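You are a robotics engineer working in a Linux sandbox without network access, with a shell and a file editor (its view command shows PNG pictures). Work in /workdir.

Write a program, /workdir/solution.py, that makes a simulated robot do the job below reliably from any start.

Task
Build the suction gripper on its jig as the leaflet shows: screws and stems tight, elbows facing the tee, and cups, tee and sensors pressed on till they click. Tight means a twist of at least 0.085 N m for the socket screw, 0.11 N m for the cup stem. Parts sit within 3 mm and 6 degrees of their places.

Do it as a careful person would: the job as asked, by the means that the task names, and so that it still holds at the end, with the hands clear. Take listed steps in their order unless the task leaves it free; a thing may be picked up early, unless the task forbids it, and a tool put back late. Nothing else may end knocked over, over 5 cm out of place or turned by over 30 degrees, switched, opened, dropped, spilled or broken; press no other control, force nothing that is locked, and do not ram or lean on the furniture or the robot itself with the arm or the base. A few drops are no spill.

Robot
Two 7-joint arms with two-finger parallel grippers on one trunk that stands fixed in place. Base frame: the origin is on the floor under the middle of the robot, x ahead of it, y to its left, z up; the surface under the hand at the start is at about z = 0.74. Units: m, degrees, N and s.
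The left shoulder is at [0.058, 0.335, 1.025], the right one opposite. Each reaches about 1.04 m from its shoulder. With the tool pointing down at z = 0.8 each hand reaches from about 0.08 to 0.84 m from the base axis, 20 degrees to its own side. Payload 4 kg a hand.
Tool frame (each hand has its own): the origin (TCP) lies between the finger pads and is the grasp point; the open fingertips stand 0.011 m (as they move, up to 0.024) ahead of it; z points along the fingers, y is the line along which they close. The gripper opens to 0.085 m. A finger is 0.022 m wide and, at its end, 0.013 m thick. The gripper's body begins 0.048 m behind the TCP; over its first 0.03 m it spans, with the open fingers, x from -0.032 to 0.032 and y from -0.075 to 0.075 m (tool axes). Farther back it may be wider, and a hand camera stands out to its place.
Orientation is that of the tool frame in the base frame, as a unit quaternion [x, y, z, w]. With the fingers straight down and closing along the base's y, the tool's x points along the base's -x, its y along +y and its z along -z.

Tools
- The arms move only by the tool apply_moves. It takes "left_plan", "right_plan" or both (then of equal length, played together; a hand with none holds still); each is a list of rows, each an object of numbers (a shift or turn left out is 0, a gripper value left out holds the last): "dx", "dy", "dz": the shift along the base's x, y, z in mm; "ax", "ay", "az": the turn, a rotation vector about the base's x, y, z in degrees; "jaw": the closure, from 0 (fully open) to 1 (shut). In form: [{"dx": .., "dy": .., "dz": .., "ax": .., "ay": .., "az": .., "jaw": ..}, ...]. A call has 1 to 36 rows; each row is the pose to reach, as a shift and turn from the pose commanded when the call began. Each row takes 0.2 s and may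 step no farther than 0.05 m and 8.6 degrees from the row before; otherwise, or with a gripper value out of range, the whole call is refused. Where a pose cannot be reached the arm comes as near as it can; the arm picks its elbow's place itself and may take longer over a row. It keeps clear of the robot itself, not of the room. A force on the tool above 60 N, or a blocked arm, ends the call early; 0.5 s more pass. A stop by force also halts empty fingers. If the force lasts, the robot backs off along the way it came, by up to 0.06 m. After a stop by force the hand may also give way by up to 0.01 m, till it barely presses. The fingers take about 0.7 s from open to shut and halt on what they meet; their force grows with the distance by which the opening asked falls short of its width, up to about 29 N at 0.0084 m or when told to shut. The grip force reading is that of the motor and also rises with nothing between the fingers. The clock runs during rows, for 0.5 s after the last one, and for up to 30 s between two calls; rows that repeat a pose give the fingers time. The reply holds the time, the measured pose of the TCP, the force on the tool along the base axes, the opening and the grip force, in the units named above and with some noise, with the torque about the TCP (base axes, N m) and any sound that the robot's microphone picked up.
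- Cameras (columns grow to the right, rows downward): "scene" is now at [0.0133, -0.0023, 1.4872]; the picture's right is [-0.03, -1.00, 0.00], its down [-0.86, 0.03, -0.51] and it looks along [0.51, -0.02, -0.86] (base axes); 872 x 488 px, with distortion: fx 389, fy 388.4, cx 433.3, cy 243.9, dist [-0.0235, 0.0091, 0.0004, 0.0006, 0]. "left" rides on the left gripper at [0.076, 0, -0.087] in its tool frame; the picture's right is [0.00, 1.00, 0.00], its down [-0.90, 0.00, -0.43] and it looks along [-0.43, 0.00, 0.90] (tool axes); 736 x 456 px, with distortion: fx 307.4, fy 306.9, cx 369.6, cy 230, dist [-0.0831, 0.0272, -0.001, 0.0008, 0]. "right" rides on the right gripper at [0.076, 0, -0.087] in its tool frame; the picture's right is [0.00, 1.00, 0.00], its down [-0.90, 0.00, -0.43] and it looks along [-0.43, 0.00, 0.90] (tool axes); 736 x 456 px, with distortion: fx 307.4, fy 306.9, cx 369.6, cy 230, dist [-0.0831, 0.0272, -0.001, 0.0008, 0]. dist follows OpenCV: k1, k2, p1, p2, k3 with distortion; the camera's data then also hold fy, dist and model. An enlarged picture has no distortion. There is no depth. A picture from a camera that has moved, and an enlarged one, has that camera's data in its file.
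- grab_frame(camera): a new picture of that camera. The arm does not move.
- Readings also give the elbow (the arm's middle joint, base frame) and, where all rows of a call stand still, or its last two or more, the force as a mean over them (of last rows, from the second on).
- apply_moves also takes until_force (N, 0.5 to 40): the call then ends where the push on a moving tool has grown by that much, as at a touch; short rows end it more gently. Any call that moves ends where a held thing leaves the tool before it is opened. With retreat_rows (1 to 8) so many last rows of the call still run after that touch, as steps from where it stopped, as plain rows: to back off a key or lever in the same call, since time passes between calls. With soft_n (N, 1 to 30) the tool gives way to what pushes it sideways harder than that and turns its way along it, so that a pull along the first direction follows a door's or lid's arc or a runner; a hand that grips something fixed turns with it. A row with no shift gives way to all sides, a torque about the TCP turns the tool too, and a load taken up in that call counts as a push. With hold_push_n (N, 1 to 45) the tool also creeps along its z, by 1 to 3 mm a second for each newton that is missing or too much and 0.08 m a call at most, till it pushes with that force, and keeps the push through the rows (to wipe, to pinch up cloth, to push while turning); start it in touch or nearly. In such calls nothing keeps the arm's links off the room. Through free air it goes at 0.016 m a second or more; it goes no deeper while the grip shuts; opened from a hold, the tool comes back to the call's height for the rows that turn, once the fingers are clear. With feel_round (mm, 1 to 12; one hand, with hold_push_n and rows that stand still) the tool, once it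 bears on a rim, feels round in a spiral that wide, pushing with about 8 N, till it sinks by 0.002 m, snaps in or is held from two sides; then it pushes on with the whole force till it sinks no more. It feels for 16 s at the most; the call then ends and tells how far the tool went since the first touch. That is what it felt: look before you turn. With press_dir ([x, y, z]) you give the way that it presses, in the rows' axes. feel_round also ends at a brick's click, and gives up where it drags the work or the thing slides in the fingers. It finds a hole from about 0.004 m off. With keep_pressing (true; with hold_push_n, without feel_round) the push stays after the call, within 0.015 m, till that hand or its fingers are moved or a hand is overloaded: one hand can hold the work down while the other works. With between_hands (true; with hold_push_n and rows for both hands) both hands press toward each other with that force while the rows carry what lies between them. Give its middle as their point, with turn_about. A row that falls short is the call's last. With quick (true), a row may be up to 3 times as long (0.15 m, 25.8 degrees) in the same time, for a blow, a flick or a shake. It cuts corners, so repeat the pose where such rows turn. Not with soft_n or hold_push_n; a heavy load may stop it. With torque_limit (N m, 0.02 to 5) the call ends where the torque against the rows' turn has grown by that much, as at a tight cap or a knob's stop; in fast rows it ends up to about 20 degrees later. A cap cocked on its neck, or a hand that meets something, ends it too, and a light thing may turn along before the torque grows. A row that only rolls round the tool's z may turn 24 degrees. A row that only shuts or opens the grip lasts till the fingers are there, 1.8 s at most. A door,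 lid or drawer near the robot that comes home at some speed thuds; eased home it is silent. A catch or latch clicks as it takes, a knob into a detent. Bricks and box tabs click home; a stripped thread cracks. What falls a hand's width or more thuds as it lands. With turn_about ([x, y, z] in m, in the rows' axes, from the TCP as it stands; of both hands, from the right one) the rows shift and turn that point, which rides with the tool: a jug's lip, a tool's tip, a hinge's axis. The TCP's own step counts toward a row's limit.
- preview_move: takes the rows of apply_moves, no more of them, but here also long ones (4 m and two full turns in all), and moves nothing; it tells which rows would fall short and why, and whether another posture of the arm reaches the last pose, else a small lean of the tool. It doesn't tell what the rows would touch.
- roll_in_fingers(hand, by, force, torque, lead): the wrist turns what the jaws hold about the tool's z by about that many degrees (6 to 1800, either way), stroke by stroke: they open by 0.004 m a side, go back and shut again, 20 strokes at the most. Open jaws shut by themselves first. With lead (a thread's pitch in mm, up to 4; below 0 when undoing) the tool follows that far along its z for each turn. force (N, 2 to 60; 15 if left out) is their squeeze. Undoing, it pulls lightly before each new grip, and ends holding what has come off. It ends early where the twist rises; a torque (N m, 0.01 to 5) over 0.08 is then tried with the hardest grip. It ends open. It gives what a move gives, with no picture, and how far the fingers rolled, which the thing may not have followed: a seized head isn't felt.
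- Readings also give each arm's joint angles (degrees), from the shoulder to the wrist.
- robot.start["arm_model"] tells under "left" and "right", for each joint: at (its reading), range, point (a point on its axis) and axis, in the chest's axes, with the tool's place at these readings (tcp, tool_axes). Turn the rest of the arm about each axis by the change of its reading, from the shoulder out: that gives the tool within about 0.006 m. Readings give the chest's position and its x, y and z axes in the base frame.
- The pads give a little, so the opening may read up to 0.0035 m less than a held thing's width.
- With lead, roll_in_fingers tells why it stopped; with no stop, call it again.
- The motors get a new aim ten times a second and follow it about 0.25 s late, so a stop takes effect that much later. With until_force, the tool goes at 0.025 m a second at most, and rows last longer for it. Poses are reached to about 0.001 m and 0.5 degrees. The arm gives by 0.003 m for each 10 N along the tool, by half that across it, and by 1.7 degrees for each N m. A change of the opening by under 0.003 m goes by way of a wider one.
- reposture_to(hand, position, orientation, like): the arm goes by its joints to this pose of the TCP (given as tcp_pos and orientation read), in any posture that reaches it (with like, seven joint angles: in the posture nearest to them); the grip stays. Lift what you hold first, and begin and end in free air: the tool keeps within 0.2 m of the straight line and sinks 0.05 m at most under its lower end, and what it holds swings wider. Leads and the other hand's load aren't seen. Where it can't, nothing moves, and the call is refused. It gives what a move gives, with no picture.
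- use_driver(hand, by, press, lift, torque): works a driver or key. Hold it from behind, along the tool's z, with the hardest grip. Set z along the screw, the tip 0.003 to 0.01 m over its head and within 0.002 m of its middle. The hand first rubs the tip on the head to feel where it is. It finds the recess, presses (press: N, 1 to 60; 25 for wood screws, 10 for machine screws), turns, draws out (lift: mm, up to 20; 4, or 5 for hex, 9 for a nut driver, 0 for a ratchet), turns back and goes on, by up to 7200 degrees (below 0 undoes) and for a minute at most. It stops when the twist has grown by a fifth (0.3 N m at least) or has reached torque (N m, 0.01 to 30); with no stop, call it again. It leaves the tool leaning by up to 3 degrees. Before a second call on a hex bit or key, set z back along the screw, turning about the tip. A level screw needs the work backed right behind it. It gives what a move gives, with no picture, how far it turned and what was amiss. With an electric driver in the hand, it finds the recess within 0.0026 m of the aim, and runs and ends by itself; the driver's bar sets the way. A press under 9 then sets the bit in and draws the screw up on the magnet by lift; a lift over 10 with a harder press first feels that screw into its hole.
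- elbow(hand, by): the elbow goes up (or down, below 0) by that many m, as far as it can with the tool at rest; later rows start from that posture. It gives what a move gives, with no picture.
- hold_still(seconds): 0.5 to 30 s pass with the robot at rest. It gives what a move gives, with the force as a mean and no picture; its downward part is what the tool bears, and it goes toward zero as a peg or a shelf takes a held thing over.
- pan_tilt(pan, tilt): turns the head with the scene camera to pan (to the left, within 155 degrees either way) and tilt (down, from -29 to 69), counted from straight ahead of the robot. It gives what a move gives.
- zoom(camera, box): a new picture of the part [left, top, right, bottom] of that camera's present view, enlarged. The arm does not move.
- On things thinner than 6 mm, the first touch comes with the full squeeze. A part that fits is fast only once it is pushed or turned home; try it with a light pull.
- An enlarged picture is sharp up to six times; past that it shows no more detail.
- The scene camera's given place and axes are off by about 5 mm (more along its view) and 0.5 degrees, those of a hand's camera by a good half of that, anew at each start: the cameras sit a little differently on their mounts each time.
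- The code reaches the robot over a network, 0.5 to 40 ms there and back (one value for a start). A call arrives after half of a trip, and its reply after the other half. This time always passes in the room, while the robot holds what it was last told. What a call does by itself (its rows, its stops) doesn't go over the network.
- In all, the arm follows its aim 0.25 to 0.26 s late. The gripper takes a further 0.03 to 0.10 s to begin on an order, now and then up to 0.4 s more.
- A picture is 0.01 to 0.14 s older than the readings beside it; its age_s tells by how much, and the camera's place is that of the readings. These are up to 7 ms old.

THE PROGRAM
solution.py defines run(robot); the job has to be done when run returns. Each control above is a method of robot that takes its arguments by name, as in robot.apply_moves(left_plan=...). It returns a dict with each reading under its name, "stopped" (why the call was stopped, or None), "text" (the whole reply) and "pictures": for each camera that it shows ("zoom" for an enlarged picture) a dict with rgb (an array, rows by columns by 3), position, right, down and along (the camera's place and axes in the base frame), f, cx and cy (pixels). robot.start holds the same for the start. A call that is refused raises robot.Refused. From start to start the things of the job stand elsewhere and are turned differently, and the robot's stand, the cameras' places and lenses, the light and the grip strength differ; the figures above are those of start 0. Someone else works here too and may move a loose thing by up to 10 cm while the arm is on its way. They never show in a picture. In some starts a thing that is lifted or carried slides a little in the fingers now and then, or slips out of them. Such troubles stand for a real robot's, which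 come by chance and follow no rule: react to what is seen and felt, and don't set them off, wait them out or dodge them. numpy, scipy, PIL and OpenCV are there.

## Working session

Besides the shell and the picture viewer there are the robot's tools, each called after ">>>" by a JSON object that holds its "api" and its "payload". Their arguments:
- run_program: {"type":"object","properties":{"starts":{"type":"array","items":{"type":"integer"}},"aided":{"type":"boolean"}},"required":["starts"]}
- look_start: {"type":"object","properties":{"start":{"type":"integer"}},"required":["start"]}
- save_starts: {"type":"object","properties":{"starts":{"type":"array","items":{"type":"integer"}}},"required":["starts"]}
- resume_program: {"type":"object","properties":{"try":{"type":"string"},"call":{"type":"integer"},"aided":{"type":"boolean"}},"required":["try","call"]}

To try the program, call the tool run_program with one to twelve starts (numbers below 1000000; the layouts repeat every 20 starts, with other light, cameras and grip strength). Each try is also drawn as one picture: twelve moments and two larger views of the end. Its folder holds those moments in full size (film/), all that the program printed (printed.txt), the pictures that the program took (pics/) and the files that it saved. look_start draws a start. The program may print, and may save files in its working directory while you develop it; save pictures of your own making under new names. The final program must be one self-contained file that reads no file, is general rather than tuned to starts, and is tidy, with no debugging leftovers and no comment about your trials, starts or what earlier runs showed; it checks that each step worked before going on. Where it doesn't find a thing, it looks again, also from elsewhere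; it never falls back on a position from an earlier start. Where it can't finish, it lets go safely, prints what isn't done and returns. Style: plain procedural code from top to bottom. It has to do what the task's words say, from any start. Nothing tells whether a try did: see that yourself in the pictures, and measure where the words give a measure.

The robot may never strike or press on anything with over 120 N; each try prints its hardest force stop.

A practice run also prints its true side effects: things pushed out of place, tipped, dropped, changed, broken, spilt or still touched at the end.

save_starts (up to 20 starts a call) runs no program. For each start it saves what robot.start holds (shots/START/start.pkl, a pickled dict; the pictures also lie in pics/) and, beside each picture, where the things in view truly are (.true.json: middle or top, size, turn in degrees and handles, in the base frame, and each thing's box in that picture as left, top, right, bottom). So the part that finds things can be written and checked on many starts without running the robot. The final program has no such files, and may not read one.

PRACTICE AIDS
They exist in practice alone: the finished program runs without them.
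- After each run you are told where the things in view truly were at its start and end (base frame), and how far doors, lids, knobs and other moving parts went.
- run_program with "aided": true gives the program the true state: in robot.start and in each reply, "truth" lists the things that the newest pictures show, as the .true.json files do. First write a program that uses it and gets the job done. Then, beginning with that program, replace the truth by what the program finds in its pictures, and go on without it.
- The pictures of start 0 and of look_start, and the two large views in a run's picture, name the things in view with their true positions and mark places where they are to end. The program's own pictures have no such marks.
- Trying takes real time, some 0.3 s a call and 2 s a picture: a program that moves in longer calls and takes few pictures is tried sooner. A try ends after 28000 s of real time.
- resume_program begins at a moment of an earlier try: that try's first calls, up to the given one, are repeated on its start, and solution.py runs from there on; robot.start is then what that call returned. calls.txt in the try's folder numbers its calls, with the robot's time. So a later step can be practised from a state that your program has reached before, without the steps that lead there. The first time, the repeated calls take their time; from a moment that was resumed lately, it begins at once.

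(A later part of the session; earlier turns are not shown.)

>>> {"api": "run_program", "payload": {"starts": [103,109,121,123,16,18,35,49,13,71,56,105], "aided": true}}

```text
start 103: the program ran to its end; ended at 770 s after 396 calls; force stops 0; side effects: none; picture: runs/039_start103/film.png
truly, at the start (base frame, m): head block middle [0.581, -0.169, 0.76], turned 168.0 degrees; cross bar middle [0.679, 0.038, 0.76], turned -89.0 degrees; dowel pin middle [0.486, 0.244, 0.757], turned -92.0 degrees; banjo elbow middle [0.504, -0.138, 0.746], turned 118.0 degrees; brass spacer middle [0.679, -0.184, 0.745], turned -97.0 degrees; dowel pin middle [0.541, 0.242, 0.757], turned -92.0 degrees; banjo elbow middle [0.407, 0.075, 0.746], turned 126.0 degrees; brass spacer middle [0.689, -0.105, 0.745], turned -137.0 degrees; socket screw middle [0.49, 0.352, 0.755], turned -92.0 degrees; socket screw middle [0.488, 0.298, 0.755], turned -92.0 degrees; cup stem middle [0.545, 0.35, 0.772], turned -92.0 degrees; cup stem middle [0.543, 0.296, 0.772], turned -92.0 degrees; suction cup middle [0.454, -0.294, 0.749], turned -42.0 degrees; suction cup middle [0.595, 0.006, 0.749], turned -178.0 degrees; plate sensor middle [0.6, 0.348, 0.773], turned -92.0 degrees; plate sensor middle [0.598, 0.294, 0.773], turned -92.0 degrees
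truly, at the end (base frame, m): head block middle [0.552, -0.084, 0.76], turned -90.0 degrees; cross bar middle [0.552, -0.084, 0.784], turned -89.0 degrees; dowel pin middle [0.566, -0.084, 0.78], turned -104.0 degrees; banjo elbow middle [0.504, -0.138, 0.746], turned 118.0 degrees; brass spacer middle [0.679, -0.184, 0.745], turned -97.0 degrees; dowel pin middle [0.538, -0.084, 0.78], turned -25.0 degrees; banjo elbow middle [0.407, 0.075, 0.746], turned 126.0 degrees; brass spacer middle [0.689, -0.105, 0.745], turned -137.0 degrees; socket screw middle [0.552, -0.066, 0.784], turned 3.0 degrees; socket screw middle [0.552, -0.102, 0.784], turned 8.0 degrees; cup stem middle [0.545, 0.35, 0.772], turned -92.0 degrees; cup stem middle [0.553, -0.139, 0.809], turned -161.0 degrees; suction cup middle [0.454, -0.294, 0.749], turned -42.0 degrees; suction cup middle [0.595, 0.006, 0.749], turned -178.0 degrees; plate sensor middle [0.6, 0.348, 0.773], turned -92.0 degrees; plate sensor middle [0.598, 0.294, 0.773], turned -92.0 degrees
STOPPED BY RuntimeError('dev time cap')

start 109: the program ran to its end; ended at 733 s after 370 calls; force stops 0; side effects: none; picture: runs/039_start109/film.png
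truly, at the start (base frame, m): head block middle [0.66, -0.372, 0.76], turned -130.0 degrees; cross bar middle [0.628, -0.037, 0.76], turned -86.0 degrees; dowel pin middle [0.361, 0.124, 0.757], turned -92.0 degrees; banjo elbow middle [0.65, 0.112, 0.746], turned 48.0 degrees; brass spacer middle [0.675, -0.297, 0.745], turned 33.0 degrees; dowel pin middle [0.416, 0.122, 0.757], turned -92.0 degrees; banjo elbow middle [0.574, -0.203, 0.746], turned 40.0 degrees; brass spacer middle [0.462, -0.193, 0.745], turned 98.0 degrees; socket screw middle [0.365, 0.232, 0.755], turned -92.0 degrees; socket screw middle [0.363, 0.178, 0.755], turned -92.0 degrees; cup stem middle [0.42, 0.23, 0.772], turned -92.0 degrees; cup stem middle [0.418, 0.176, 0.772], turned -92.0 degrees; suction cup middle [0.345, -0.23, 0.749], turned 128.0 degrees; suction cup middle [0.401, -0.265, 0.749], turned -110.0 degrees; plate sensor middle [0.475, 0.229, 0.773], turned -92.0 degrees; plate sensor middle [0.473, 0.175, 0.773], turned -92.0 degrees
truly, at the end (base frame, m): head block middle [0.46, -0.05, 0.802], turned -92.0 degrees; cross bar middle [0.46, -0.05, 0.826], turned -91.0 degrees; dowel pin middle [0.474, -0.05, 0.822], turned -62.0 degrees; banjo elbow middle [0.65, 0.112, 0.746], turned 48.0 degrees; brass spacer middle [0.675, -0.297, 0.745], turned 33.0 degrees; dowel pin middle [0.446, -0.05, 0.822], turned -28.0 degrees; banjo elbow middle [0.574, -0.203, 0.746], turned 40.0 degrees; brass spacer middle [0.462, -0.193, 0.745], turned 98.0 degrees; socket screw middle [0.46, -0.032, 0.826], turned 70.0 degrees; socket screw middle [0.46, -0.068, 0.826], turned 58.0 degrees; cup stem middle [0.42, 0.23, 0.772], turned -92.0 degrees; cup stem middle [0.459, -0.105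, 0.848], turned -114.0 degrees; suction cup middle [0.345, -0.23, 0.749], turned 128.0 degrees; suction cup middle [0.401, -0.265, 0.749], turned -110.0 degrees; plate sensor middle [0.475, 0.229, 0.773], turned -92.0 degrees; plate sensor middle [0.473, 0.175, 0.773], turned -92.0 degrees
The gripper is built.

start 121: the program ran to its end; ended at 660 s after 388 calls; force stops 0; side effects: none; picture: runs/039_start121/film.png
truly, at the start (base frame, m): head block middle [0.364, -0.306, 0.76], turned 177.0 degrees; cross bar middle [0.62, -0.1, 0.76], turned -90.0 degrees; dowel pin middle [0.425, 0.075, 0.757], turned -86.0 degrees; banjo elbow middle [0.56, -0.138, 0.746], turned -68.0 degrees; brass spacer middle [0.557, -0.042, 0.745], turned -124.0 degrees; dowel pin middle [0.48, 0.078, 0.757], turned -86.0 degrees; banjo elbow middle [0.578, -0.251, 0.746], turned 71.0 degrees; brass spacer middle [0.578, -0.395, 0.745], turned 128.0 degrees; socket screw middle [0.418, 0.182, 0.755], turned -86.0 degrees; socket screw middle [0.421, 0.128, 0.755], turned -86.0 degrees; cup stem middle [0.473, 0.186, 0.772], turned -86.0 degrees; cup stem middle [0.476, 0.132, 0.772], turned -86.0 degrees; suction cup middle [0.467, -0.377, 0.749], turned 115.0 degrees; suction cup middle [0.547, -0.343, 0.749], turned 2.0 degrees; plate sensor middle [0.528, 0.189, 0.773], turned -86.0 degrees; plate sensor middle [0.531, 0.135, 0.773], turned -86.0 degrees
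truly, at the end (base frame, m): head block middle [0.46, -0.1, 0.802], turned -92.0 degrees; cross bar middle [0.46, -0.1, 0.826], turned -91.0 degrees; dowel pin middle [0.474, -0.1, 0.822], turned -80.0 degrees; banjo elbow middle [0.56, -0.138, 0.746], turned -68.0 degrees; brass spacer middle [0.557, -0.042, 0.745], turned -124.0 degrees; dowel pin middle [0.446, -0.099, 0.822], turned -46.0 degrees; banjo elbow middle [0.578, -0.251, 0.746], turned 71.0 degrees; brass spacer middle [0.578, -0.395, 0.745], turned 128.0 degrees; socket screw middle [0.461, -0.082, 0.826], turned 63.0 degrees; socket screw middle [0.46, -0.118, 0.826], turned 75.0 degrees; cup stem middle [0.473, 0.186, 0.772], turned -86.0 degrees; cup stem middle [0.459, -0.155, 0.848], turned -92.0 degrees; suction cup middle [0.467, -0.377, 0.749], turned 115.0 degrees; suction cup middle [0.547, -0.343, 0.749], turned 2.0 degrees; plate sensor middle [0.528, 0.189, 0.773], turned -86.0 degrees; plate sensor middle [0.531, 0.135, 0.773], turned -86.0 degrees
The gripper is built.

start 123: the program ran to its end; ended at 616 s after 329 calls; force stops 0; side effects: none; picture: runs/039_start123/film.png
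truly, at the start (base frame, m): head block middle [0.581, -0.169, 0.76], turned 168.0 degrees; cross bar middle [0.679, 0.038, 0.76], turned -89.0 degrees; dowel pin middle [0.486, 0.245, 0.757], turned -92.0 degrees; banjo elbow middle [0.504, -0.138, 0.746], turned 118.0 degrees; brass spacer middle [0.68, -0.184, 0.745], turned -97.0 degrees; dowel pin middle [0.541, 0.242, 0.757], turned -92.0 degrees; banjo elbow middle [0.407, 0.075, 0.746], turned 126.0 degrees; brass spacer middle [0.689, -0.105, 0.745], turned -137.0 degrees; socket screw middle [0.49, 0.353, 0.755], turned -92.0 degrees; socket screw middle [0.488, 0.299, 0.755], turned -92.0 degrees; cup stem middle [0.545, 0.35, 0.772], turned -92.0 degrees; cup stem middle [0.543, 0.296, 0.772], turned -92.0 degrees; suction cup middle [0.454, -0.294, 0.749], turned -42.0 degrees; suction cup middle [0.595, 0.006, 0.749], turned -178.0 degrees; plate sensor middle [0.6, 0.348, 0.773], turned -92.0 degrees; plate sensor middle [0.598, 0.294, 0.773], turned -92.0 degrees
truly, at the end (base frame, m): head block middle [0.51, 0.05, 0.802], turned -92.0 degrees; cross bar middle [0.51, 0.05, 0.826], turned -91.0 degrees; dowel pin middle [0.524, 0.05, 0.822], turned -102.0 degrees; banjo elbow middle [0.504, -0.138, 0.746], turned 118.0 degrees; brass spacer middle [0.68, -0.184, 0.745], turned -97.0 degrees; dowel pin middle [0.496, 0.05, 0.822], turned -50.0 degrees; banjo elbow middle [0.407, 0.075, 0.746], turned 126.0 degrees; brass spacer middle [0.689, -0.105, 0.745], turned -137.0 degrees; socket screw middle [0.51, 0.068, 0.826], turned -3.0 degrees; socket screw middle [0.509, 0.032, 0.826], turned 12.0 degrees; cup stem middle [0.545, 0.35, 0.772], turned -92.0 degrees; cup stem middle [0.508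, -0.005, 0.848], turned -106.0 degrees; suction cup middle [0.454, -0.294, 0.749], turned -42.0 degrees; suction cup middle [0.595, 0.006, 0.749], turned -178.0 degrees; plate sensor middle [0.6, 0.348, 0.773], turned -92.0 degrees; plate sensor middle [0.598, 0.294, 0.773], turned -92.0 degrees
The gripper is built.

start 16: the program ran to its end; ended at 768 s after 507 calls; force stops 0; side effects: none; picture: runs/039_start16/film.png
truly, at the start (base frame, m): head block middle [0.675, -0.355, 0.76], turned 162.0 degrees; cross bar middle [0.647, -0.072, 0.76], turned -83.0 degrees; dowel pin middle [0.467, 0.174, 0.757], turned -116.0 degrees; banjo elbow middle [0.45, -0.181, 0.746], turned 0.0 degrees; brass spacer middle [0.381, -0.228, 0.745], turned -162.0 degrees; dowel pin middle [0.517, 0.15, 0.757], turned -116.0 degrees; banjo elbow middle [0.499, -0.266, 0.746], turned -132.0 degrees; brass spacer middle [0.437, -0.249, 0.745], turned -132.0 degrees; socket screw middle [0.515, 0.271, 0.755], turned -116.0 degrees; socket screw middle [0.491, 0.222, 0.755], turned -116.0 degrees; cup stem middle [0.564, 0.247, 0.772], turned -116.0 degrees; cup stem middle [0.54, 0.198, 0.772], turned -116.0 degrees; suction cup middle [0.679, -0.285, 0.749], turned -40.0 degrees; suction cup middle [0.574, -0.134, 0.749], turned -17.0 degrees; plate sensor middle [0.613, 0.223, 0.773], turned -116.0 degrees; plate sensor middle [0.59, 0.174, 0.773], turned -116.0 degrees
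truly, at the end (base frame, m): head block middle [0.46, -0.05, 0.802], turned -91.0 degrees; cross bar middle [0.46, -0.05, 0.826], turned -91.0 degrees; dowel pin middle [0.474, -0.05, 0.822], turned -51.0 degrees; banjo elbow middle [0.45, -0.181, 0.746], turned 0.0 degrees; brass spacer middle [0.381, -0.228, 0.745], turned -162.0 degrees; dowel pin middle [0.446, -0.05, 0.822], turned -26.0 degrees; banjo elbow middle [0.499, -0.266, 0.746], turned -132.0 degrees; brass spacer middle [0.437, -0.249, 0.745], turned -132.0 degrees; socket screw middle [0.46, -0.032, 0.826], turned 0.0 degrees; socket screw middle [0.459, -0.068, 0.826], turned -31.0 degrees; cup stem middle [0.564, 0.247, 0.772], turned -116.0 degrees; cup stem middle [0.459, -0.105, 0.851], turned -69.0 degrees; suction cup middle [0.679, -0.285, 0.749], turned -40.0 degrees; suction cup middle [0.574, -0.134, 0.749], turned -17.0 degrees; plate sensor middle [0.613, 0.223, 0.773], turned -116.0 degrees; plate sensor middle [0.59, 0.174, 0.773], turned -116.0 degrees
STOPPED BY RuntimeError('dev time cap')

start 18: the program ran to its end; ended at 730 s after 489 calls; force stops 0; side effects: none; picture: runs/039_start18/film.png
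truly, at the start (base frame, m): head block middle [0.289, -0.111, 0.76], turned -49.0 degrees; cross bar middle [0.522, 0.054, 0.76], turned -90.0 degrees; dowel pin middle [0.35, 0.273, 0.757], turned -67.0 degrees; banjo elbow middle [0.57, -0.155, 0.746], turned -133.0 degrees; brass spacer middle [0.257, 0.053, 0.745], turned 164.0 degrees; dowel pin middle [0.4, 0.295, 0.757], turned -67.0 degrees; banjo elbow middle [0.376, -0.046, 0.746], turned -157.0 degrees; brass spacer middle [0.244, -0.026, 0.745], turned -136.0 degrees; socket screw middle [0.307, 0.372, 0.755], turned -67.0 degrees; socket screw middle [0.328, 0.323, 0.755], turned -67.0 degrees; cup stem middle [0.357, 0.394, 0.772], turned -67.0 degrees; cup stem middle [0.379, 0.344, 0.772], turned -67.0 degrees; suction cup middle [0.4, -0.1, 0.749], turned -125.0 degrees; suction cup middle [0.477, -0.077, 0.749], turned -126.0 degrees; plate sensor middle [0.408, 0.416, 0.773], turned -67.0 degrees; plate sensor middle [0.429, 0.366, 0.773], turned -67.0 degrees
truly, at the end (base frame, m): head block middle [0.36, 0.1, 0.802], turned -92.0 degrees; cross bar middle [0.36, 0.1, 0.826], turned -92.0 degrees; dowel pin middle [0.374, 0.1, 0.822], turned -50.0 degrees; banjo elbow middle [0.57, -0.155, 0.746], turned -133.0 degrees; brass spacer middle [0.257, 0.053, 0.745], turned 164.0 degrees; dowel pin middle [0.346, 0.1, 0.822], turned -26.0 degrees; banjo elbow middle [0.376, -0.046, 0.746], turned -157.0 degrees; brass spacer middle [0.244, -0.026, 0.745], turned -136.0 degrees; socket screw middle [0.36, 0.118, 0.826], turned 62.0 degrees; socket screw middle [0.36, 0.082, 0.826], turned 88.0 degrees; cup stem middle [0.357, 0.394, 0.772], turned -67.0 degrees; cup stem middle [0.358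, 0.045, 0.848], turned -86.0 degrees; suction cup middle [0.4, -0.1, 0.749], turned -125.0 degrees; suction cup middle [0.477, -0.077, 0.749], turned -126.0 degrees; plate sensor middle [0.408, 0.416, 0.773], turned -67.0 degrees; plate sensor middle [0.429, 0.366, 0.773], turned -67.0 degrees
The gripper is built.

start 35: the program ran to its end; ended at 613 s after 340 calls; force stops 0; side effects: none; picture: runs/039_start35/film.png
truly, at the start (base frame, m): head block middle [0.435, -0.145, 0.76], turned -88.0 degrees; cross bar middle [0.515, -0.003, 0.76], turned -93.0 degrees; banjo elbow middle [0.354, -0.274, 0.746], turned -20.0 degrees; brass spacer middle [0.478, -0.31, 0.745], turned 36.0 degrees; dowel pin middle [0.376, 0.22, 0.757], turned -88.0 degrees; banjo elbow middle [0.564, -0.175, 0.746], turned 54.0 degrees; brass spacer middle [0.587, -0.012, 0.745], turned 95.0 degrees; cup stem middle [0.372, 0.328, 0.772], turned -88.0 degrees; cup stem middle [0.374, 0.274, 0.772], turned -88.0 degrees; suction cup middle [0.382, -0.132, 0.749], turned 169.0 degrees; suction cup middle [0.63, -0.15, 0.749], turned 79.0 degrees; plate sensor middle [0.426, 0.33, 0.773], turned -88.0 degrees; plate sensor middle [0.429, 0.276, 0.773], turned -88.0 degrees; tube tee middle [0.484, 0.238, 0.765], turned -88.0 degrees; t-handle hex key middle [0.486, 0.336, 0.803], turned -88.0 degrees; parts rack middle [0.401, 0.275, 0.765], turned -88.0 degrees
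truly, at the end (base frame, m): head block middle [0.41, 0.05, 0.802], turned -92.0 degrees; cross bar middle [0.41, 0.05, 0.826], turned -92.0 degrees; dowel pin middle [0.424, 0.049, 0.822], turned -52.0 degrees; banjo elbow middle [0.354, -0.274, 0.746], turned -20.0 degrees; brass spacer middle [0.478, -0.31, 0.745], turned 36.0 degrees; dowel pin middle [0.396, 0.05, 0.822], turned 5.0 degrees; banjo elbow middle [0.564, -0.175, 0.746], turned 54.0 degrees; brass spacer middle [0.587, -0.012, 0.745], turned 95.0 degrees; socket screw middle [0.409, 0.032, 0.826], turned 61.0 degrees; cup stem middle [0.372, 0.328, 0.772], turned -88.0 degrees; cup stem middle [0.408, -0.005, 0.848], turned -89.0 degrees; suction cup middle [0.382, -0.132, 0.749], turned 169.0 degrees; suction cup middle [0.63, -0.15, 0.749], turned 79.0 degrees; plate sensor middle [0.426, 0.33, 0.773], turned -88.0 degrees; plate sensor middle [0.429, 0.276, 0.773], turned -88.0 degrees; tube tee middle [0.484, 0.238, 0.765], turned -88.0 degrees
The gripper is built.

start 49: the program ran to its end; ended at 652 s after 351 calls; force stops 0; side effects: none; picture: runs/039_start49/film.png
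truly, at the start (base frame, m): head block middle [0.66, -0.372, 0.76], turned -130.0 degrees; cross bar middle [0.628, -0.037, 0.76], turned -86.0 degrees; dowel pin middle [0.361, 0.124, 0.757], turned -92.0 degrees; banjo elbow middle [0.65, 0.112, 0.746], turned 48.0 degrees; brass spacer middle [0.675, -0.297, 0.745], turned 33.0 degrees; dowel pin middle [0.416, 0.122, 0.757], turned -92.0 degrees; banjo elbow middle [0.574, -0.203, 0.746], turned 40.0 degrees; brass spacer middle [0.462, -0.193, 0.745], turned 98.0 degrees; socket screw middle [0.365, 0.232, 0.755], turned -92.0 degrees; socket screw middle [0.363, 0.178, 0.755], turned -92.0 degrees; cup stem middle [0.42, 0.23, 0.772], turned -92.0 degrees; cup stem middle [0.418, 0.176, 0.772], turned -92.0 degrees; suction cup middle [0.345, -0.23, 0.749], turned 128.0 degrees; suction cup middle [0.401, -0.265, 0.749], turned -110.0 degrees; plate sensor middle [0.475, 0.229, 0.773], turned -92.0 degrees; plate sensor middle [0.473, 0.175, 0.773], turned -92.0 degrees
truly, at the end (base frame, m): head block middle [0.46, -0.05, 0.802], turned -92.0 degrees; cross bar middle [0.46, -0.05, 0.826], turned -92.0 degrees; dowel pin middle [0.474, -0.05, 0.822], turned -40.0 degrees; banjo elbow middle [0.65, 0.112, 0.746], turned 48.0 degrees; brass spacer middle [0.675, -0.297, 0.745], turned 33.0 degrees; dowel pin middle [0.446, -0.049, 0.822], turned -50.0 degrees; banjo elbow middle [0.574, -0.203, 0.746], turned 40.0 degrees; brass spacer middle [0.462, -0.193, 0.745], turned 98.0 degrees; socket screw middle [0.461, -0.032, 0.826], turned 71.0 degrees; socket screw middle [0.46, -0.068, 0.826], turned 57.0 degrees; cup stem middle [0.42, 0.23, 0.772], turned -92.0 degrees; cup stem middle [0.458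, -0.105, 0.848], turned -87.0 degrees; suction cup middle [0.345, -0.23, 0.749], turned 128.0 degrees; suction cup middle [0.401, -0.265, 0.749], turned -110.0 degrees; plate sensor middle [0.475, 0.229, 0.773], turned -92.0 degrees; plate sensor middle [0.473, 0.175, 0.773], turned -92.0 degrees
The gripper is built.

start 13: the program ran to its end; ended at 766 s after 453 calls; force stops 0; side effects: twin bar is still touched; twin stem1 is still touched; picture: runs/039_start13/film.png
truly, at the start (base frame, m): head block middle [0.402, -0.37, 0.76], turned -21.0 degrees; cross bar middle [0.513, -0.133, 0.76], turned -74.0 degrees; dowel pin middle [0.332, 0.132, 0.757], turned -103.0 degrees; banjo elbow middle [0.464, -0.284, 0.746], turned 77.0 degrees; brass spacer middle [0.263, -0.188, 0.745], turned -30.0 degrees; dowel pin middle [0.386, 0.12, 0.757], turned -103.0 degrees; banjo elbow middle [0.551, -0.287, 0.746], turned -72.0 degrees; brass spacer middle [0.413, -0.25, 0.745], turned -160.0 degrees; socket screw middle [0.356, 0.238, 0.755], turned -103.0 degrees; socket screw middle [0.344, 0.185, 0.755], turned -103.0 degrees; cup stem middle [0.409, 0.226, 0.772], turned -103.0 degrees; cup stem middle [0.397, 0.173, 0.772], turned -103.0 degrees; suction cup middle [0.486, 0.015, 0.749], turned 60.0 degrees; suction cup middle [0.552, -0.388, 0.749], turned -74.0 degrees; plate sensor middle [0.463, 0.214, 0.773], turned -103.0 degrees; plate sensor middle [0.451, 0.161, 0.773], turned -103.0 degrees
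truly, at the end (base frame, m): head block middle [0.402, -0.278, 0.775], turned -105.0 degrees; cross bar middle [0.406, -0.288, 0.797], turned -105.0 degrees; dowel pin middle [0.419, -0.289, 0.79], turned -91.0 degrees; banjo elbow middle [0.464, -0.284, 0.746], turned 77.0 degrees; brass spacer middle [0.263, -0.188, 0.745], turned -30.0 degrees; dowel pin middle [0.392, -0.284, 0.796], turned -143.0 degrees; banjo elbow middle [0.551, -0.287, 0.746], turned -72.0 degrees; brass spacer middle [0.42, -0.271, 0.745], turned -156.0 degrees; socket screw middle [0.41, -0.272, 0.804], turned 28.0 degrees; socket screw middle [0.401, -0.304, 0.79], turned 34.0 degrees; cup stem middle [0.409, 0.226, 0.772], turned -103.0 degrees; cup stem middle [0.396, -0.346, 0.795], turned -123.0 degrees; suction cup middle [0.486, 0.015, 0.749], turned 60.0 degrees; suction cup middle [0.552, -0.388, 0.749], turned -74.0 degrees; plate sensor middle [0.463, 0.214, 0.773], turned -103.0 degrees; plate sensor middle [0.451, 0.161, 0.773], turned -103.0 degrees
STOPPED BY RuntimeError('dev time cap')

start 71: the program ran to its end; ended at 654 s after 374 calls; force stops 0; side effects: none; picture: runs/039_start71/film.png
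truly, at the start (base frame, m): head block middle [0.345, -0.264, 0.76], turned 135.0 degrees; cross bar middle [0.578, 0.007, 0.76], turned -84.0 degrees; dowel pin middle [0.331, 0.158, 0.757], turned -87.0 degrees; banjo elbow middle [0.497, -0.082, 0.746], turned -76.0 degrees; brass spacer middle [0.53, -0.129, 0.745], turned 176.0 degrees; dowel pin middle [0.386, 0.161, 0.757], turned -87.0 degrees; banjo elbow middle [0.292, -0.071, 0.746], turned -22.0 degrees; brass spacer middle [0.505, -0.188, 0.745], turned -39.0 degrees; socket screw middle [0.326, 0.266, 0.755], turned -87.0 degrees; socket screw middle [0.328, 0.212, 0.755], turned -87.0 degrees; cup stem middle [0.381, 0.269, 0.772], turned -87.0 degrees; cup stem middle [0.383, 0.215, 0.772], turned -87.0 degrees; suction cup middle [0.302, -0.179, 0.749], turned -161.0 degrees; suction cup middle [0.542, -0.309, 0.749], turned -76.0 degrees; plate sensor middle [0.436, 0.271, 0.773], turned -87.0 degrees; plate sensor middle [0.438, 0.217, 0.773], turned -87.0 degrees
truly, at the end (base frame, m): head block middle [0.41, 0.0, 0.802], turned 88.0 degrees; cross bar middle [0.41, 0.0, 0.826], turned -91.0 degrees; banjo elbow middle [0.497, -0.082, 0.746], turned -76.0 degrees; brass spacer middle [0.53, -0.129, 0.745], turned 176.0 degrees; dowel pin middle [0.396, 0.0, 0.822], turned -16.0 degrees; banjo elbow middle [0.292, -0.071, 0.746], turned -22.0 degrees; brass spacer middle [0.505, -0.188, 0.745], turned -39.0 degrees; socket screw middle [0.41, 0.018, 0.826], turned 44.0 degrees; socket screw middle [0.41, -0.018, 0.826], turned 64.0 degrees; cup stem middle [0.381, 0.269, 0.772], turned -87.0 degrees; cup stem middle [0.409, -0.055, 0.848], turned -92.0 degrees; suction cup middle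 [0.302, -0.179, 0.749], turned -161.0 degrees; suction cup middle [0.542, -0.309, 0.749], turned -76.0 degrees; plate sensor middle [0.436, 0.271, 0.773], turned -87.0 degrees; plate sensor middle [0.438, 0.217, 0.773], turned -87.0 degrees; tube tee middle [0.494, 0.18, 0.765], turned -87.0 degrees
The gripper is built.

start 56: the program ran to its end; ended at 735 s after 389 calls; force stops 0; side effects: none; picture: runs/039_start56/film.png
truly, at the start (base frame, m): head block middle [0.675, -0.355, 0.76], turned 162.0 degrees; cross bar middle [0.647, -0.072, 0.76], turned -83.0 degrees; dowel pin middle [0.467, 0.174, 0.757], turned -116.0 degrees; banjo elbow middle [0.45, -0.182, 0.746], turned 0.0 degrees; brass spacer middle [0.381, -0.229, 0.745], turned -162.0 degrees; dowel pin middle [0.517, 0.15, 0.757], turned -116.0 degrees; banjo elbow middle [0.499, -0.266, 0.746], turned -132.0 degrees; brass spacer middle [0.437, -0.249, 0.745], turned -132.0 degrees; socket screw middle [0.515, 0.271, 0.755], turned -116.0 degrees; socket screw middle [0.491, 0.222, 0.755], turned -116.0 degrees; cup stem middle [0.564, 0.247, 0.772], turned -116.0 degrees; cup stem middle [0.54, 0.198, 0.772], turned -116.0 degrees; suction cup middle [0.679, -0.286, 0.749], turned -40.0 degrees; suction cup middle [0.574, -0.134, 0.749], turned -17.0 degrees; plate sensor middle [0.614, 0.223, 0.773], turned -116.0 degrees; plate sensor middle [0.59, 0.174, 0.773], turned -116.0 degrees
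truly, at the end (base frame, m): head block middle [0.46, -0.05, 0.802], turned -92.0 degrees; cross bar middle [0.459, -0.05, 0.826], turned -91.0 degrees; dowel pin middle [0.474, -0.05, 0.822], turned -128.0 degrees; banjo elbow middle [0.45, -0.182, 0.746], turned 0.0 degrees; brass spacer middle [0.381, -0.229, 0.745], turned -162.0 degrees; dowel pin middle [0.446, -0.05, 0.822], turned -48.0 degrees; banjo elbow middle [0.499, -0.266, 0.746], turned -132.0 degrees; brass spacer middle [0.437, -0.249, 0.745], turned -132.0 degrees; socket screw middle [0.46, -0.032, 0.826], turned -16.0 degrees; socket screw middle [0.459, -0.068, 0.826], turned 54.0 degrees; cup stem middle [0.564, 0.247, 0.772], turned -116.0 degrees; cup stem middle [0.459, -0.105, 0.848], turned -133.0 degrees; suction cup middle [0.679, -0.286, 0.749], turned -40.0 degrees; suction cup middle [0.574, -0.134, 0.749], turned -17.0 degrees; plate sensor middle [0.614, 0.223, 0.773], turned -116.0 degrees; plate sensor middle [0.59, 0.174, 0.773], turned -116.0 degrees
The gripper is built.

start 105: the program ran to its end; ended at 734 s after 430 calls; force stops 0; side effects: none; picture: runs/039_start105/film.png
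truly, at the start (base frame, m): head block middle [0.361, -0.025, 0.76], turned -96.0 degrees; cross bar middle [0.599, -0.073, 0.76], turned -97.0 degrees; dowel pin middle [0.426, 0.163, 0.757], turned -89.0 degrees; banjo elbow middle [0.663, 0.131, 0.746], turned 144.0 degrees; brass spacer middle [0.614, 0.107, 0.745], turned -63.0 degrees; dowel pin middle [0.481, 0.164, 0.757], turned -89.0 degrees; banjo elbow middle [0.354, -0.212, 0.746], turned 178.0 degrees; brass spacer middle [0.487, -0.274, 0.745], turned 143.0 degrees; socket screw middle [0.424, 0.271, 0.755], turned -89.0 degrees; socket screw middle [0.425, 0.217, 0.755], turned -89.0 degrees; cup stem middle [0.479, 0.272, 0.772], turned -89.0 degrees; cup stem middle [0.48, 0.218, 0.772], turned -89.0 degrees; suction cup middle [0.634, -0.212, 0.749], turned 55.0 degrees; suction cup middle [0.667, -0.083, 0.749], turned 157.0 degrees; plate sensor middle [0.534, 0.273, 0.773], turned -89.0 degrees; plate sensor middle [0.535, 0.219, 0.773], turned -89.0 degrees
truly, at the end (base frame, m): head block middle [0.46, 0.0, 0.802], turned -92.0 degrees; cross bar middle [0.46, 0.0, 0.826], turned -92.0 degrees; dowel pin middle [0.474, -0.001, 0.822], turned -64.0 degrees; banjo elbow middle [0.663, 0.131, 0.746], turned 144.0 degrees; brass spacer middle [0.614, 0.107, 0.745], turned -63.0 degrees; dowel pin middle [0.446, 0.0, 0.822], turned -32.0 degrees; banjo elbow middle [0.354, -0.212, 0.746], turned 178.0 degrees; brass spacer middle [0.487, -0.274, 0.745], turned 143.0 degrees; socket screw middle [0.461, 0.018, 0.826], turned 61.0 degrees; socket screw middle [0.46, -0.018, 0.826], turned 61.0 degrees; cup stem middle [0.479, 0.272, 0.772], turned -89.0 degrees; cup stem middle [0.458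, -0.055, 0.848], turned -102.0 degrees; suction cup middle [0.634, -0.212, 0.749], turned 55.0 degrees; suction cup middle [0.667, -0.083, 0.749], turned 157.0 degrees; plate sensor middle [0.534, 0.273, 0.773], turned -89.0 degrees; plate sensor middle [0.535, 0.219, 0.773], turned -89.0 degrees
The gripper is built.
```

```bash
cd /workdir; for s in 103 13; do echo == $s; awk '/> build_in.*stem 1/{f=1} f' runs/039_start$s/out.txt | grep -v "twist\|  fit\|spots" | cut -c1-230 | head -70; done
```

```text
== 103
 558.3 > build_in #316 stem 1
 558.3  < choose_grip stem 1 = [build in left (542.5 296.4 799.4 y87.7 l180.0) 8.88 14] 
 566.1   < look left stem 1 = True (543.8 297.6 747.0 y-3.3 l0.0) TRUE [-0.8, -1.6, 0.0] y-92.0 t0 
 570.5  < pick stem 1 [build in left (542.5 296.4 799.4 y87.7 l180.0) 8.88 14] = True 
 570.5  < way_out left = [[0, 0, 4] [0, 0, 14]] 
 572.2  > insert #325
 574.5    ! #326 left (537.0 238.4 828.5 y84.2 l179.8) F [0.1, -3.1, 2.6] op 0.00 stopped in row 7 (left hand): the held thing left the tool one 
 574.5   < carry (509.6 -4.5 891.5 y74.5 l180.0) = False 
 574.5  < insert = False 
 574.5  > search #326 stem 1 [] 2058.30
 590.7   > examine #330 stem 1 [558.2, 304.3, 760.0]
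 601.5   < examine = [1.15 (548.3 295.1 765.1 y142.9 l98.0)] TRUE [1.5, 0.3, 0.3] y-46.0 t98 18s
 601.5  < search = True 19s
 601.5  < choose_grip stem 1 = [set down left (555.0 301.0 781.0 y-145.3 l150.0) 20.33 14] 6s
 631.1   < look left stem 1 = True (550.7 295.9 765.1 y143.3 l98.0) TRUE [-0.7, -0.7, 0.3] y-46.0 t98 
 635.3  < pick stem 1 [set down left (555.0 301.0 781.0 y-145.3 l150.0) 20.33 14] = True 
 635.3  < way_out left = [[0, 0, 4] [-20.8, -14.7, 54.3]] 
 639.4  > set_down #347
 650.8   < carry (567.9 -197.8 800.3 y170.3 l155.0) 20 = True 
 656.6  < set_down = None 5s
 656.6  > search #351 stem 1 [] 2058.30
 668.4   > examine #356 stem 1 [567.4, -200.0, 746.0]
 678.7   < examine = [1.06 (555.2 -195.2 751.1 y93.9 l98.0)] TRUE [1.4, -0.6, 0.3] y-95.0 t98 15s
 678.7  < search = True 16s
 678.7  < choose_grip stem 1 = [hand over right (567.8 -197.4 766.6 y-9.7 l180.0) 19.50 14] 
 703.0   < look right stem 1 = True (555.7 -196.3 751.1 y94.4 l98.0) TRUE [0.9, 0.2, 0.3] y-95.0 t98 
 707.5  < pick stem 1 [hand over right (567.8 -197.4 766.6 y-9.7 l180.0) 19.50 14] = True 
 707.5  < way_out right = [[0, 0, 4] [0, 0, 14]] 
 709.2  > hand_over #373
 715.0   < carry (550.1 -143.9 849.3 y90.0 l127.0) = True 
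 732.3  < hand_over = True 
 732.3  > insert #382
 739.1   < carry (509.6 -4.4 891.4 y74.5 l180.0) = True 
 739.1   < measure_load pic49 = None (0.4 0.0 52.4 y149.8 l179.9) prior (0.0 0.0 52.4 y150.0 l180.0) TRUE [-0.1, -1.0, -1.0] y134.0 t0 
 739.1   < sight_assembly pic49 stem 1 . = True 
 742.9    ! #386 left (508.9 -4.4 880.4 y74.3 l179.8) F [-0.1, 1.4, -0.1] op 8.90 stopped in row 9 (left hand): force; the commanded pose now lies on the row's line, as far along as the tool g 
 742.9   < push_down 12.50 5 = None foot (509.1 -3.8 828.0 y-75.5 l0.2) 
 750.6    ! #387 left (510.1 -6.2 879.0 y156.9 l179.8) F [-0.6, 0.8, 3.6] op 8.90  {'hold_push_n': 4.0}
 756.0    < is_fast left = True 
 756.0   < start_thread left = True 
 756.0  < insert = True 
 756.0  > run_down #392 left stem 1
 763.9 > set_down #395
Traceback (most recent call last):
  File "solution.py", line 2192, in run
    try: _run(robot)
         ~~~~^^^^^^^
  File "solution.py", line 2082, in run
    set_down()
    ~~~~~~~~^^
  File "solution.py", line 2131, in g
    try: r=f(*a,**k)
           ~^^^^^^^^
  File "solution.py", line 1599, in set_down
    if carry(nudged(goal, (0, 0, 30)), 20):
       ~~~~~^^^^^^^^^^^^^^^^^^^^^^^^^^^^^^
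  File "solution.py", line 2131, in g
    try: r=f(*a,**k)
           ~^^^^^^^^
  File "solution.py", line 1533, in carry
    follow(hand, route(start, way[0], 20) + way[:-1] + route(way[-2], way[-1]) + route(way[-1], goal, 20))
    ~~~~~~^^^^^^^^^^^^^^^^^^^^^^^^^^^^^^^^^^^^^^^^^^^^^^^^^^^^^^^^^^^^^^^^^^^^^^^^^^^^^^^^^^^^^^^^^^^^^^^^
  File "solution.py", line 750, in follow
    reply = play(hand, rows, **options)
  File "solution.py", line 721, in play
    reply = act("apply_moves", **{f"{hand}_plan": rows}, **options)
  File "solution.py", line 2102, in act
    if r.get('clock',0)>CAP[0]: raise RuntimeError('dev time cap')
                                ^^^^^^^^^^^^^^^^^^^^^^^^^^^^^^^^^^
RuntimeError: dev time cap
== 13
 674.6 > build_in #417 stem 1
 674.6  < choose_grip stem 1 = [build in left (397.4 172.7 799.4 y62.5 l180.0) 8.88 14] 
 688.0   < look left stem 1 = True (397.8 173.1 747.0 y-10.2 l0.0) TRUE [-0.8, -0.1, 0.0] y-103.0 t0 
 692.4  < pick stem 1 [build in left (397.4 172.7 799.4 y62.5 l180.0) 8.88 14] = True 
 692.4  < way_out left = [[0, 0, 4] [0, 0, 14]] 
 694.1  > insert #426
 699.0   < carry (358.7 -155.1 890.9 y43.7 l180.0) = True 
 699.0   < measure_load pic45 = None (0.3 -0.0 52.0 y76.1 l179.7) prior (-0.3 -0.0 51.9 y75.0 l180.0) TRUE [0.2, -0.8, -0.6] y-123.0 t0 
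 699.0   < sight_assembly pic45 stem 1 . = True 
 703.0    ! #430 left (359.4 -155.5 879.4 y44.7 l179.9) F [0.7, -0.7, 0.2] op 8.90 stopped in row 10 (left hand): force; the commanded pose now lies on the row's line, as far along as the tool  
 703.0   < push_down 12.50 5 = None foot (359.5 -155.3 827.4 y-31.4 l0.2) 
 711.1    ! #431 left (358.4 -155.2 877.6 y109.4 l179.7) F [-0.4, 0.5, 3.7] op 8.90  {'hold_push_n': 4.0}
 716.5    < is_fast left = True 
 716.5   < start_thread left = True 
 716.5  < insert = True 
 716.5  > run_down #436 left stem 1
 755.2  < run_down = None 
 755.2  < rundown stem 1 TRUE [0.9, -0.3, 0.5] y-105.0 t0
 755.2  > tighten #448 left stem 1
 760.9 > set_down #452
Traceback (most recent call last):
  File "solution.py", line 2192, in run
    try: _run(robot)
         ~~~~^^^^^^^
  File "solution.py", line 2082, in run
    set_down()
    ~~~~~~~~^^
  File "solution.py", line 2131, in g
    try: r=f(*a,**k)
           ~^^^^^^^^
  File "solution.py", line 1599, in set_down
    if carry(nudged(goal, (0, 0, 30)), 20):
       ~~~~~^^^^^^^^^^^^^^^^^^^^^^^^^^^^^^
  File "solution.py", line 2131, in g
    try: r=f(*a,**k)
           ~^^^^^^^^
  File "solution.py", line 1533, in carry
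    follow(hand, route(start, way[0], 20) + way[:-1] + route(way[-2], way[-1]) + route(way[-1], goal, 20))
    ~~~~~~^^^^^^^^^^^^^^^^^^^^^^^^^^^^^^^^^^^^^^^^^^^^^^^^^^^^^^^^^^^^^^^^^^^^^^^^^^^^^^^^^^^^^^^^^^^^^^^^
  File "solution.py", line 750, in follow
    reply = play(hand, rows, **options)
  File "solution.py", line 721, in play
    reply = act("apply_moves", **{f"{hand}_plan": rows}, **options)
  File "solution.py", line 2102, in act
    if r.get('clock',0)>CAP[0]: raise RuntimeError('dev time cap')
                                ^^^^^^^^^^^^^^^^^^^^^^^^^^^^^^^^^^
RuntimeError: dev time cap
```

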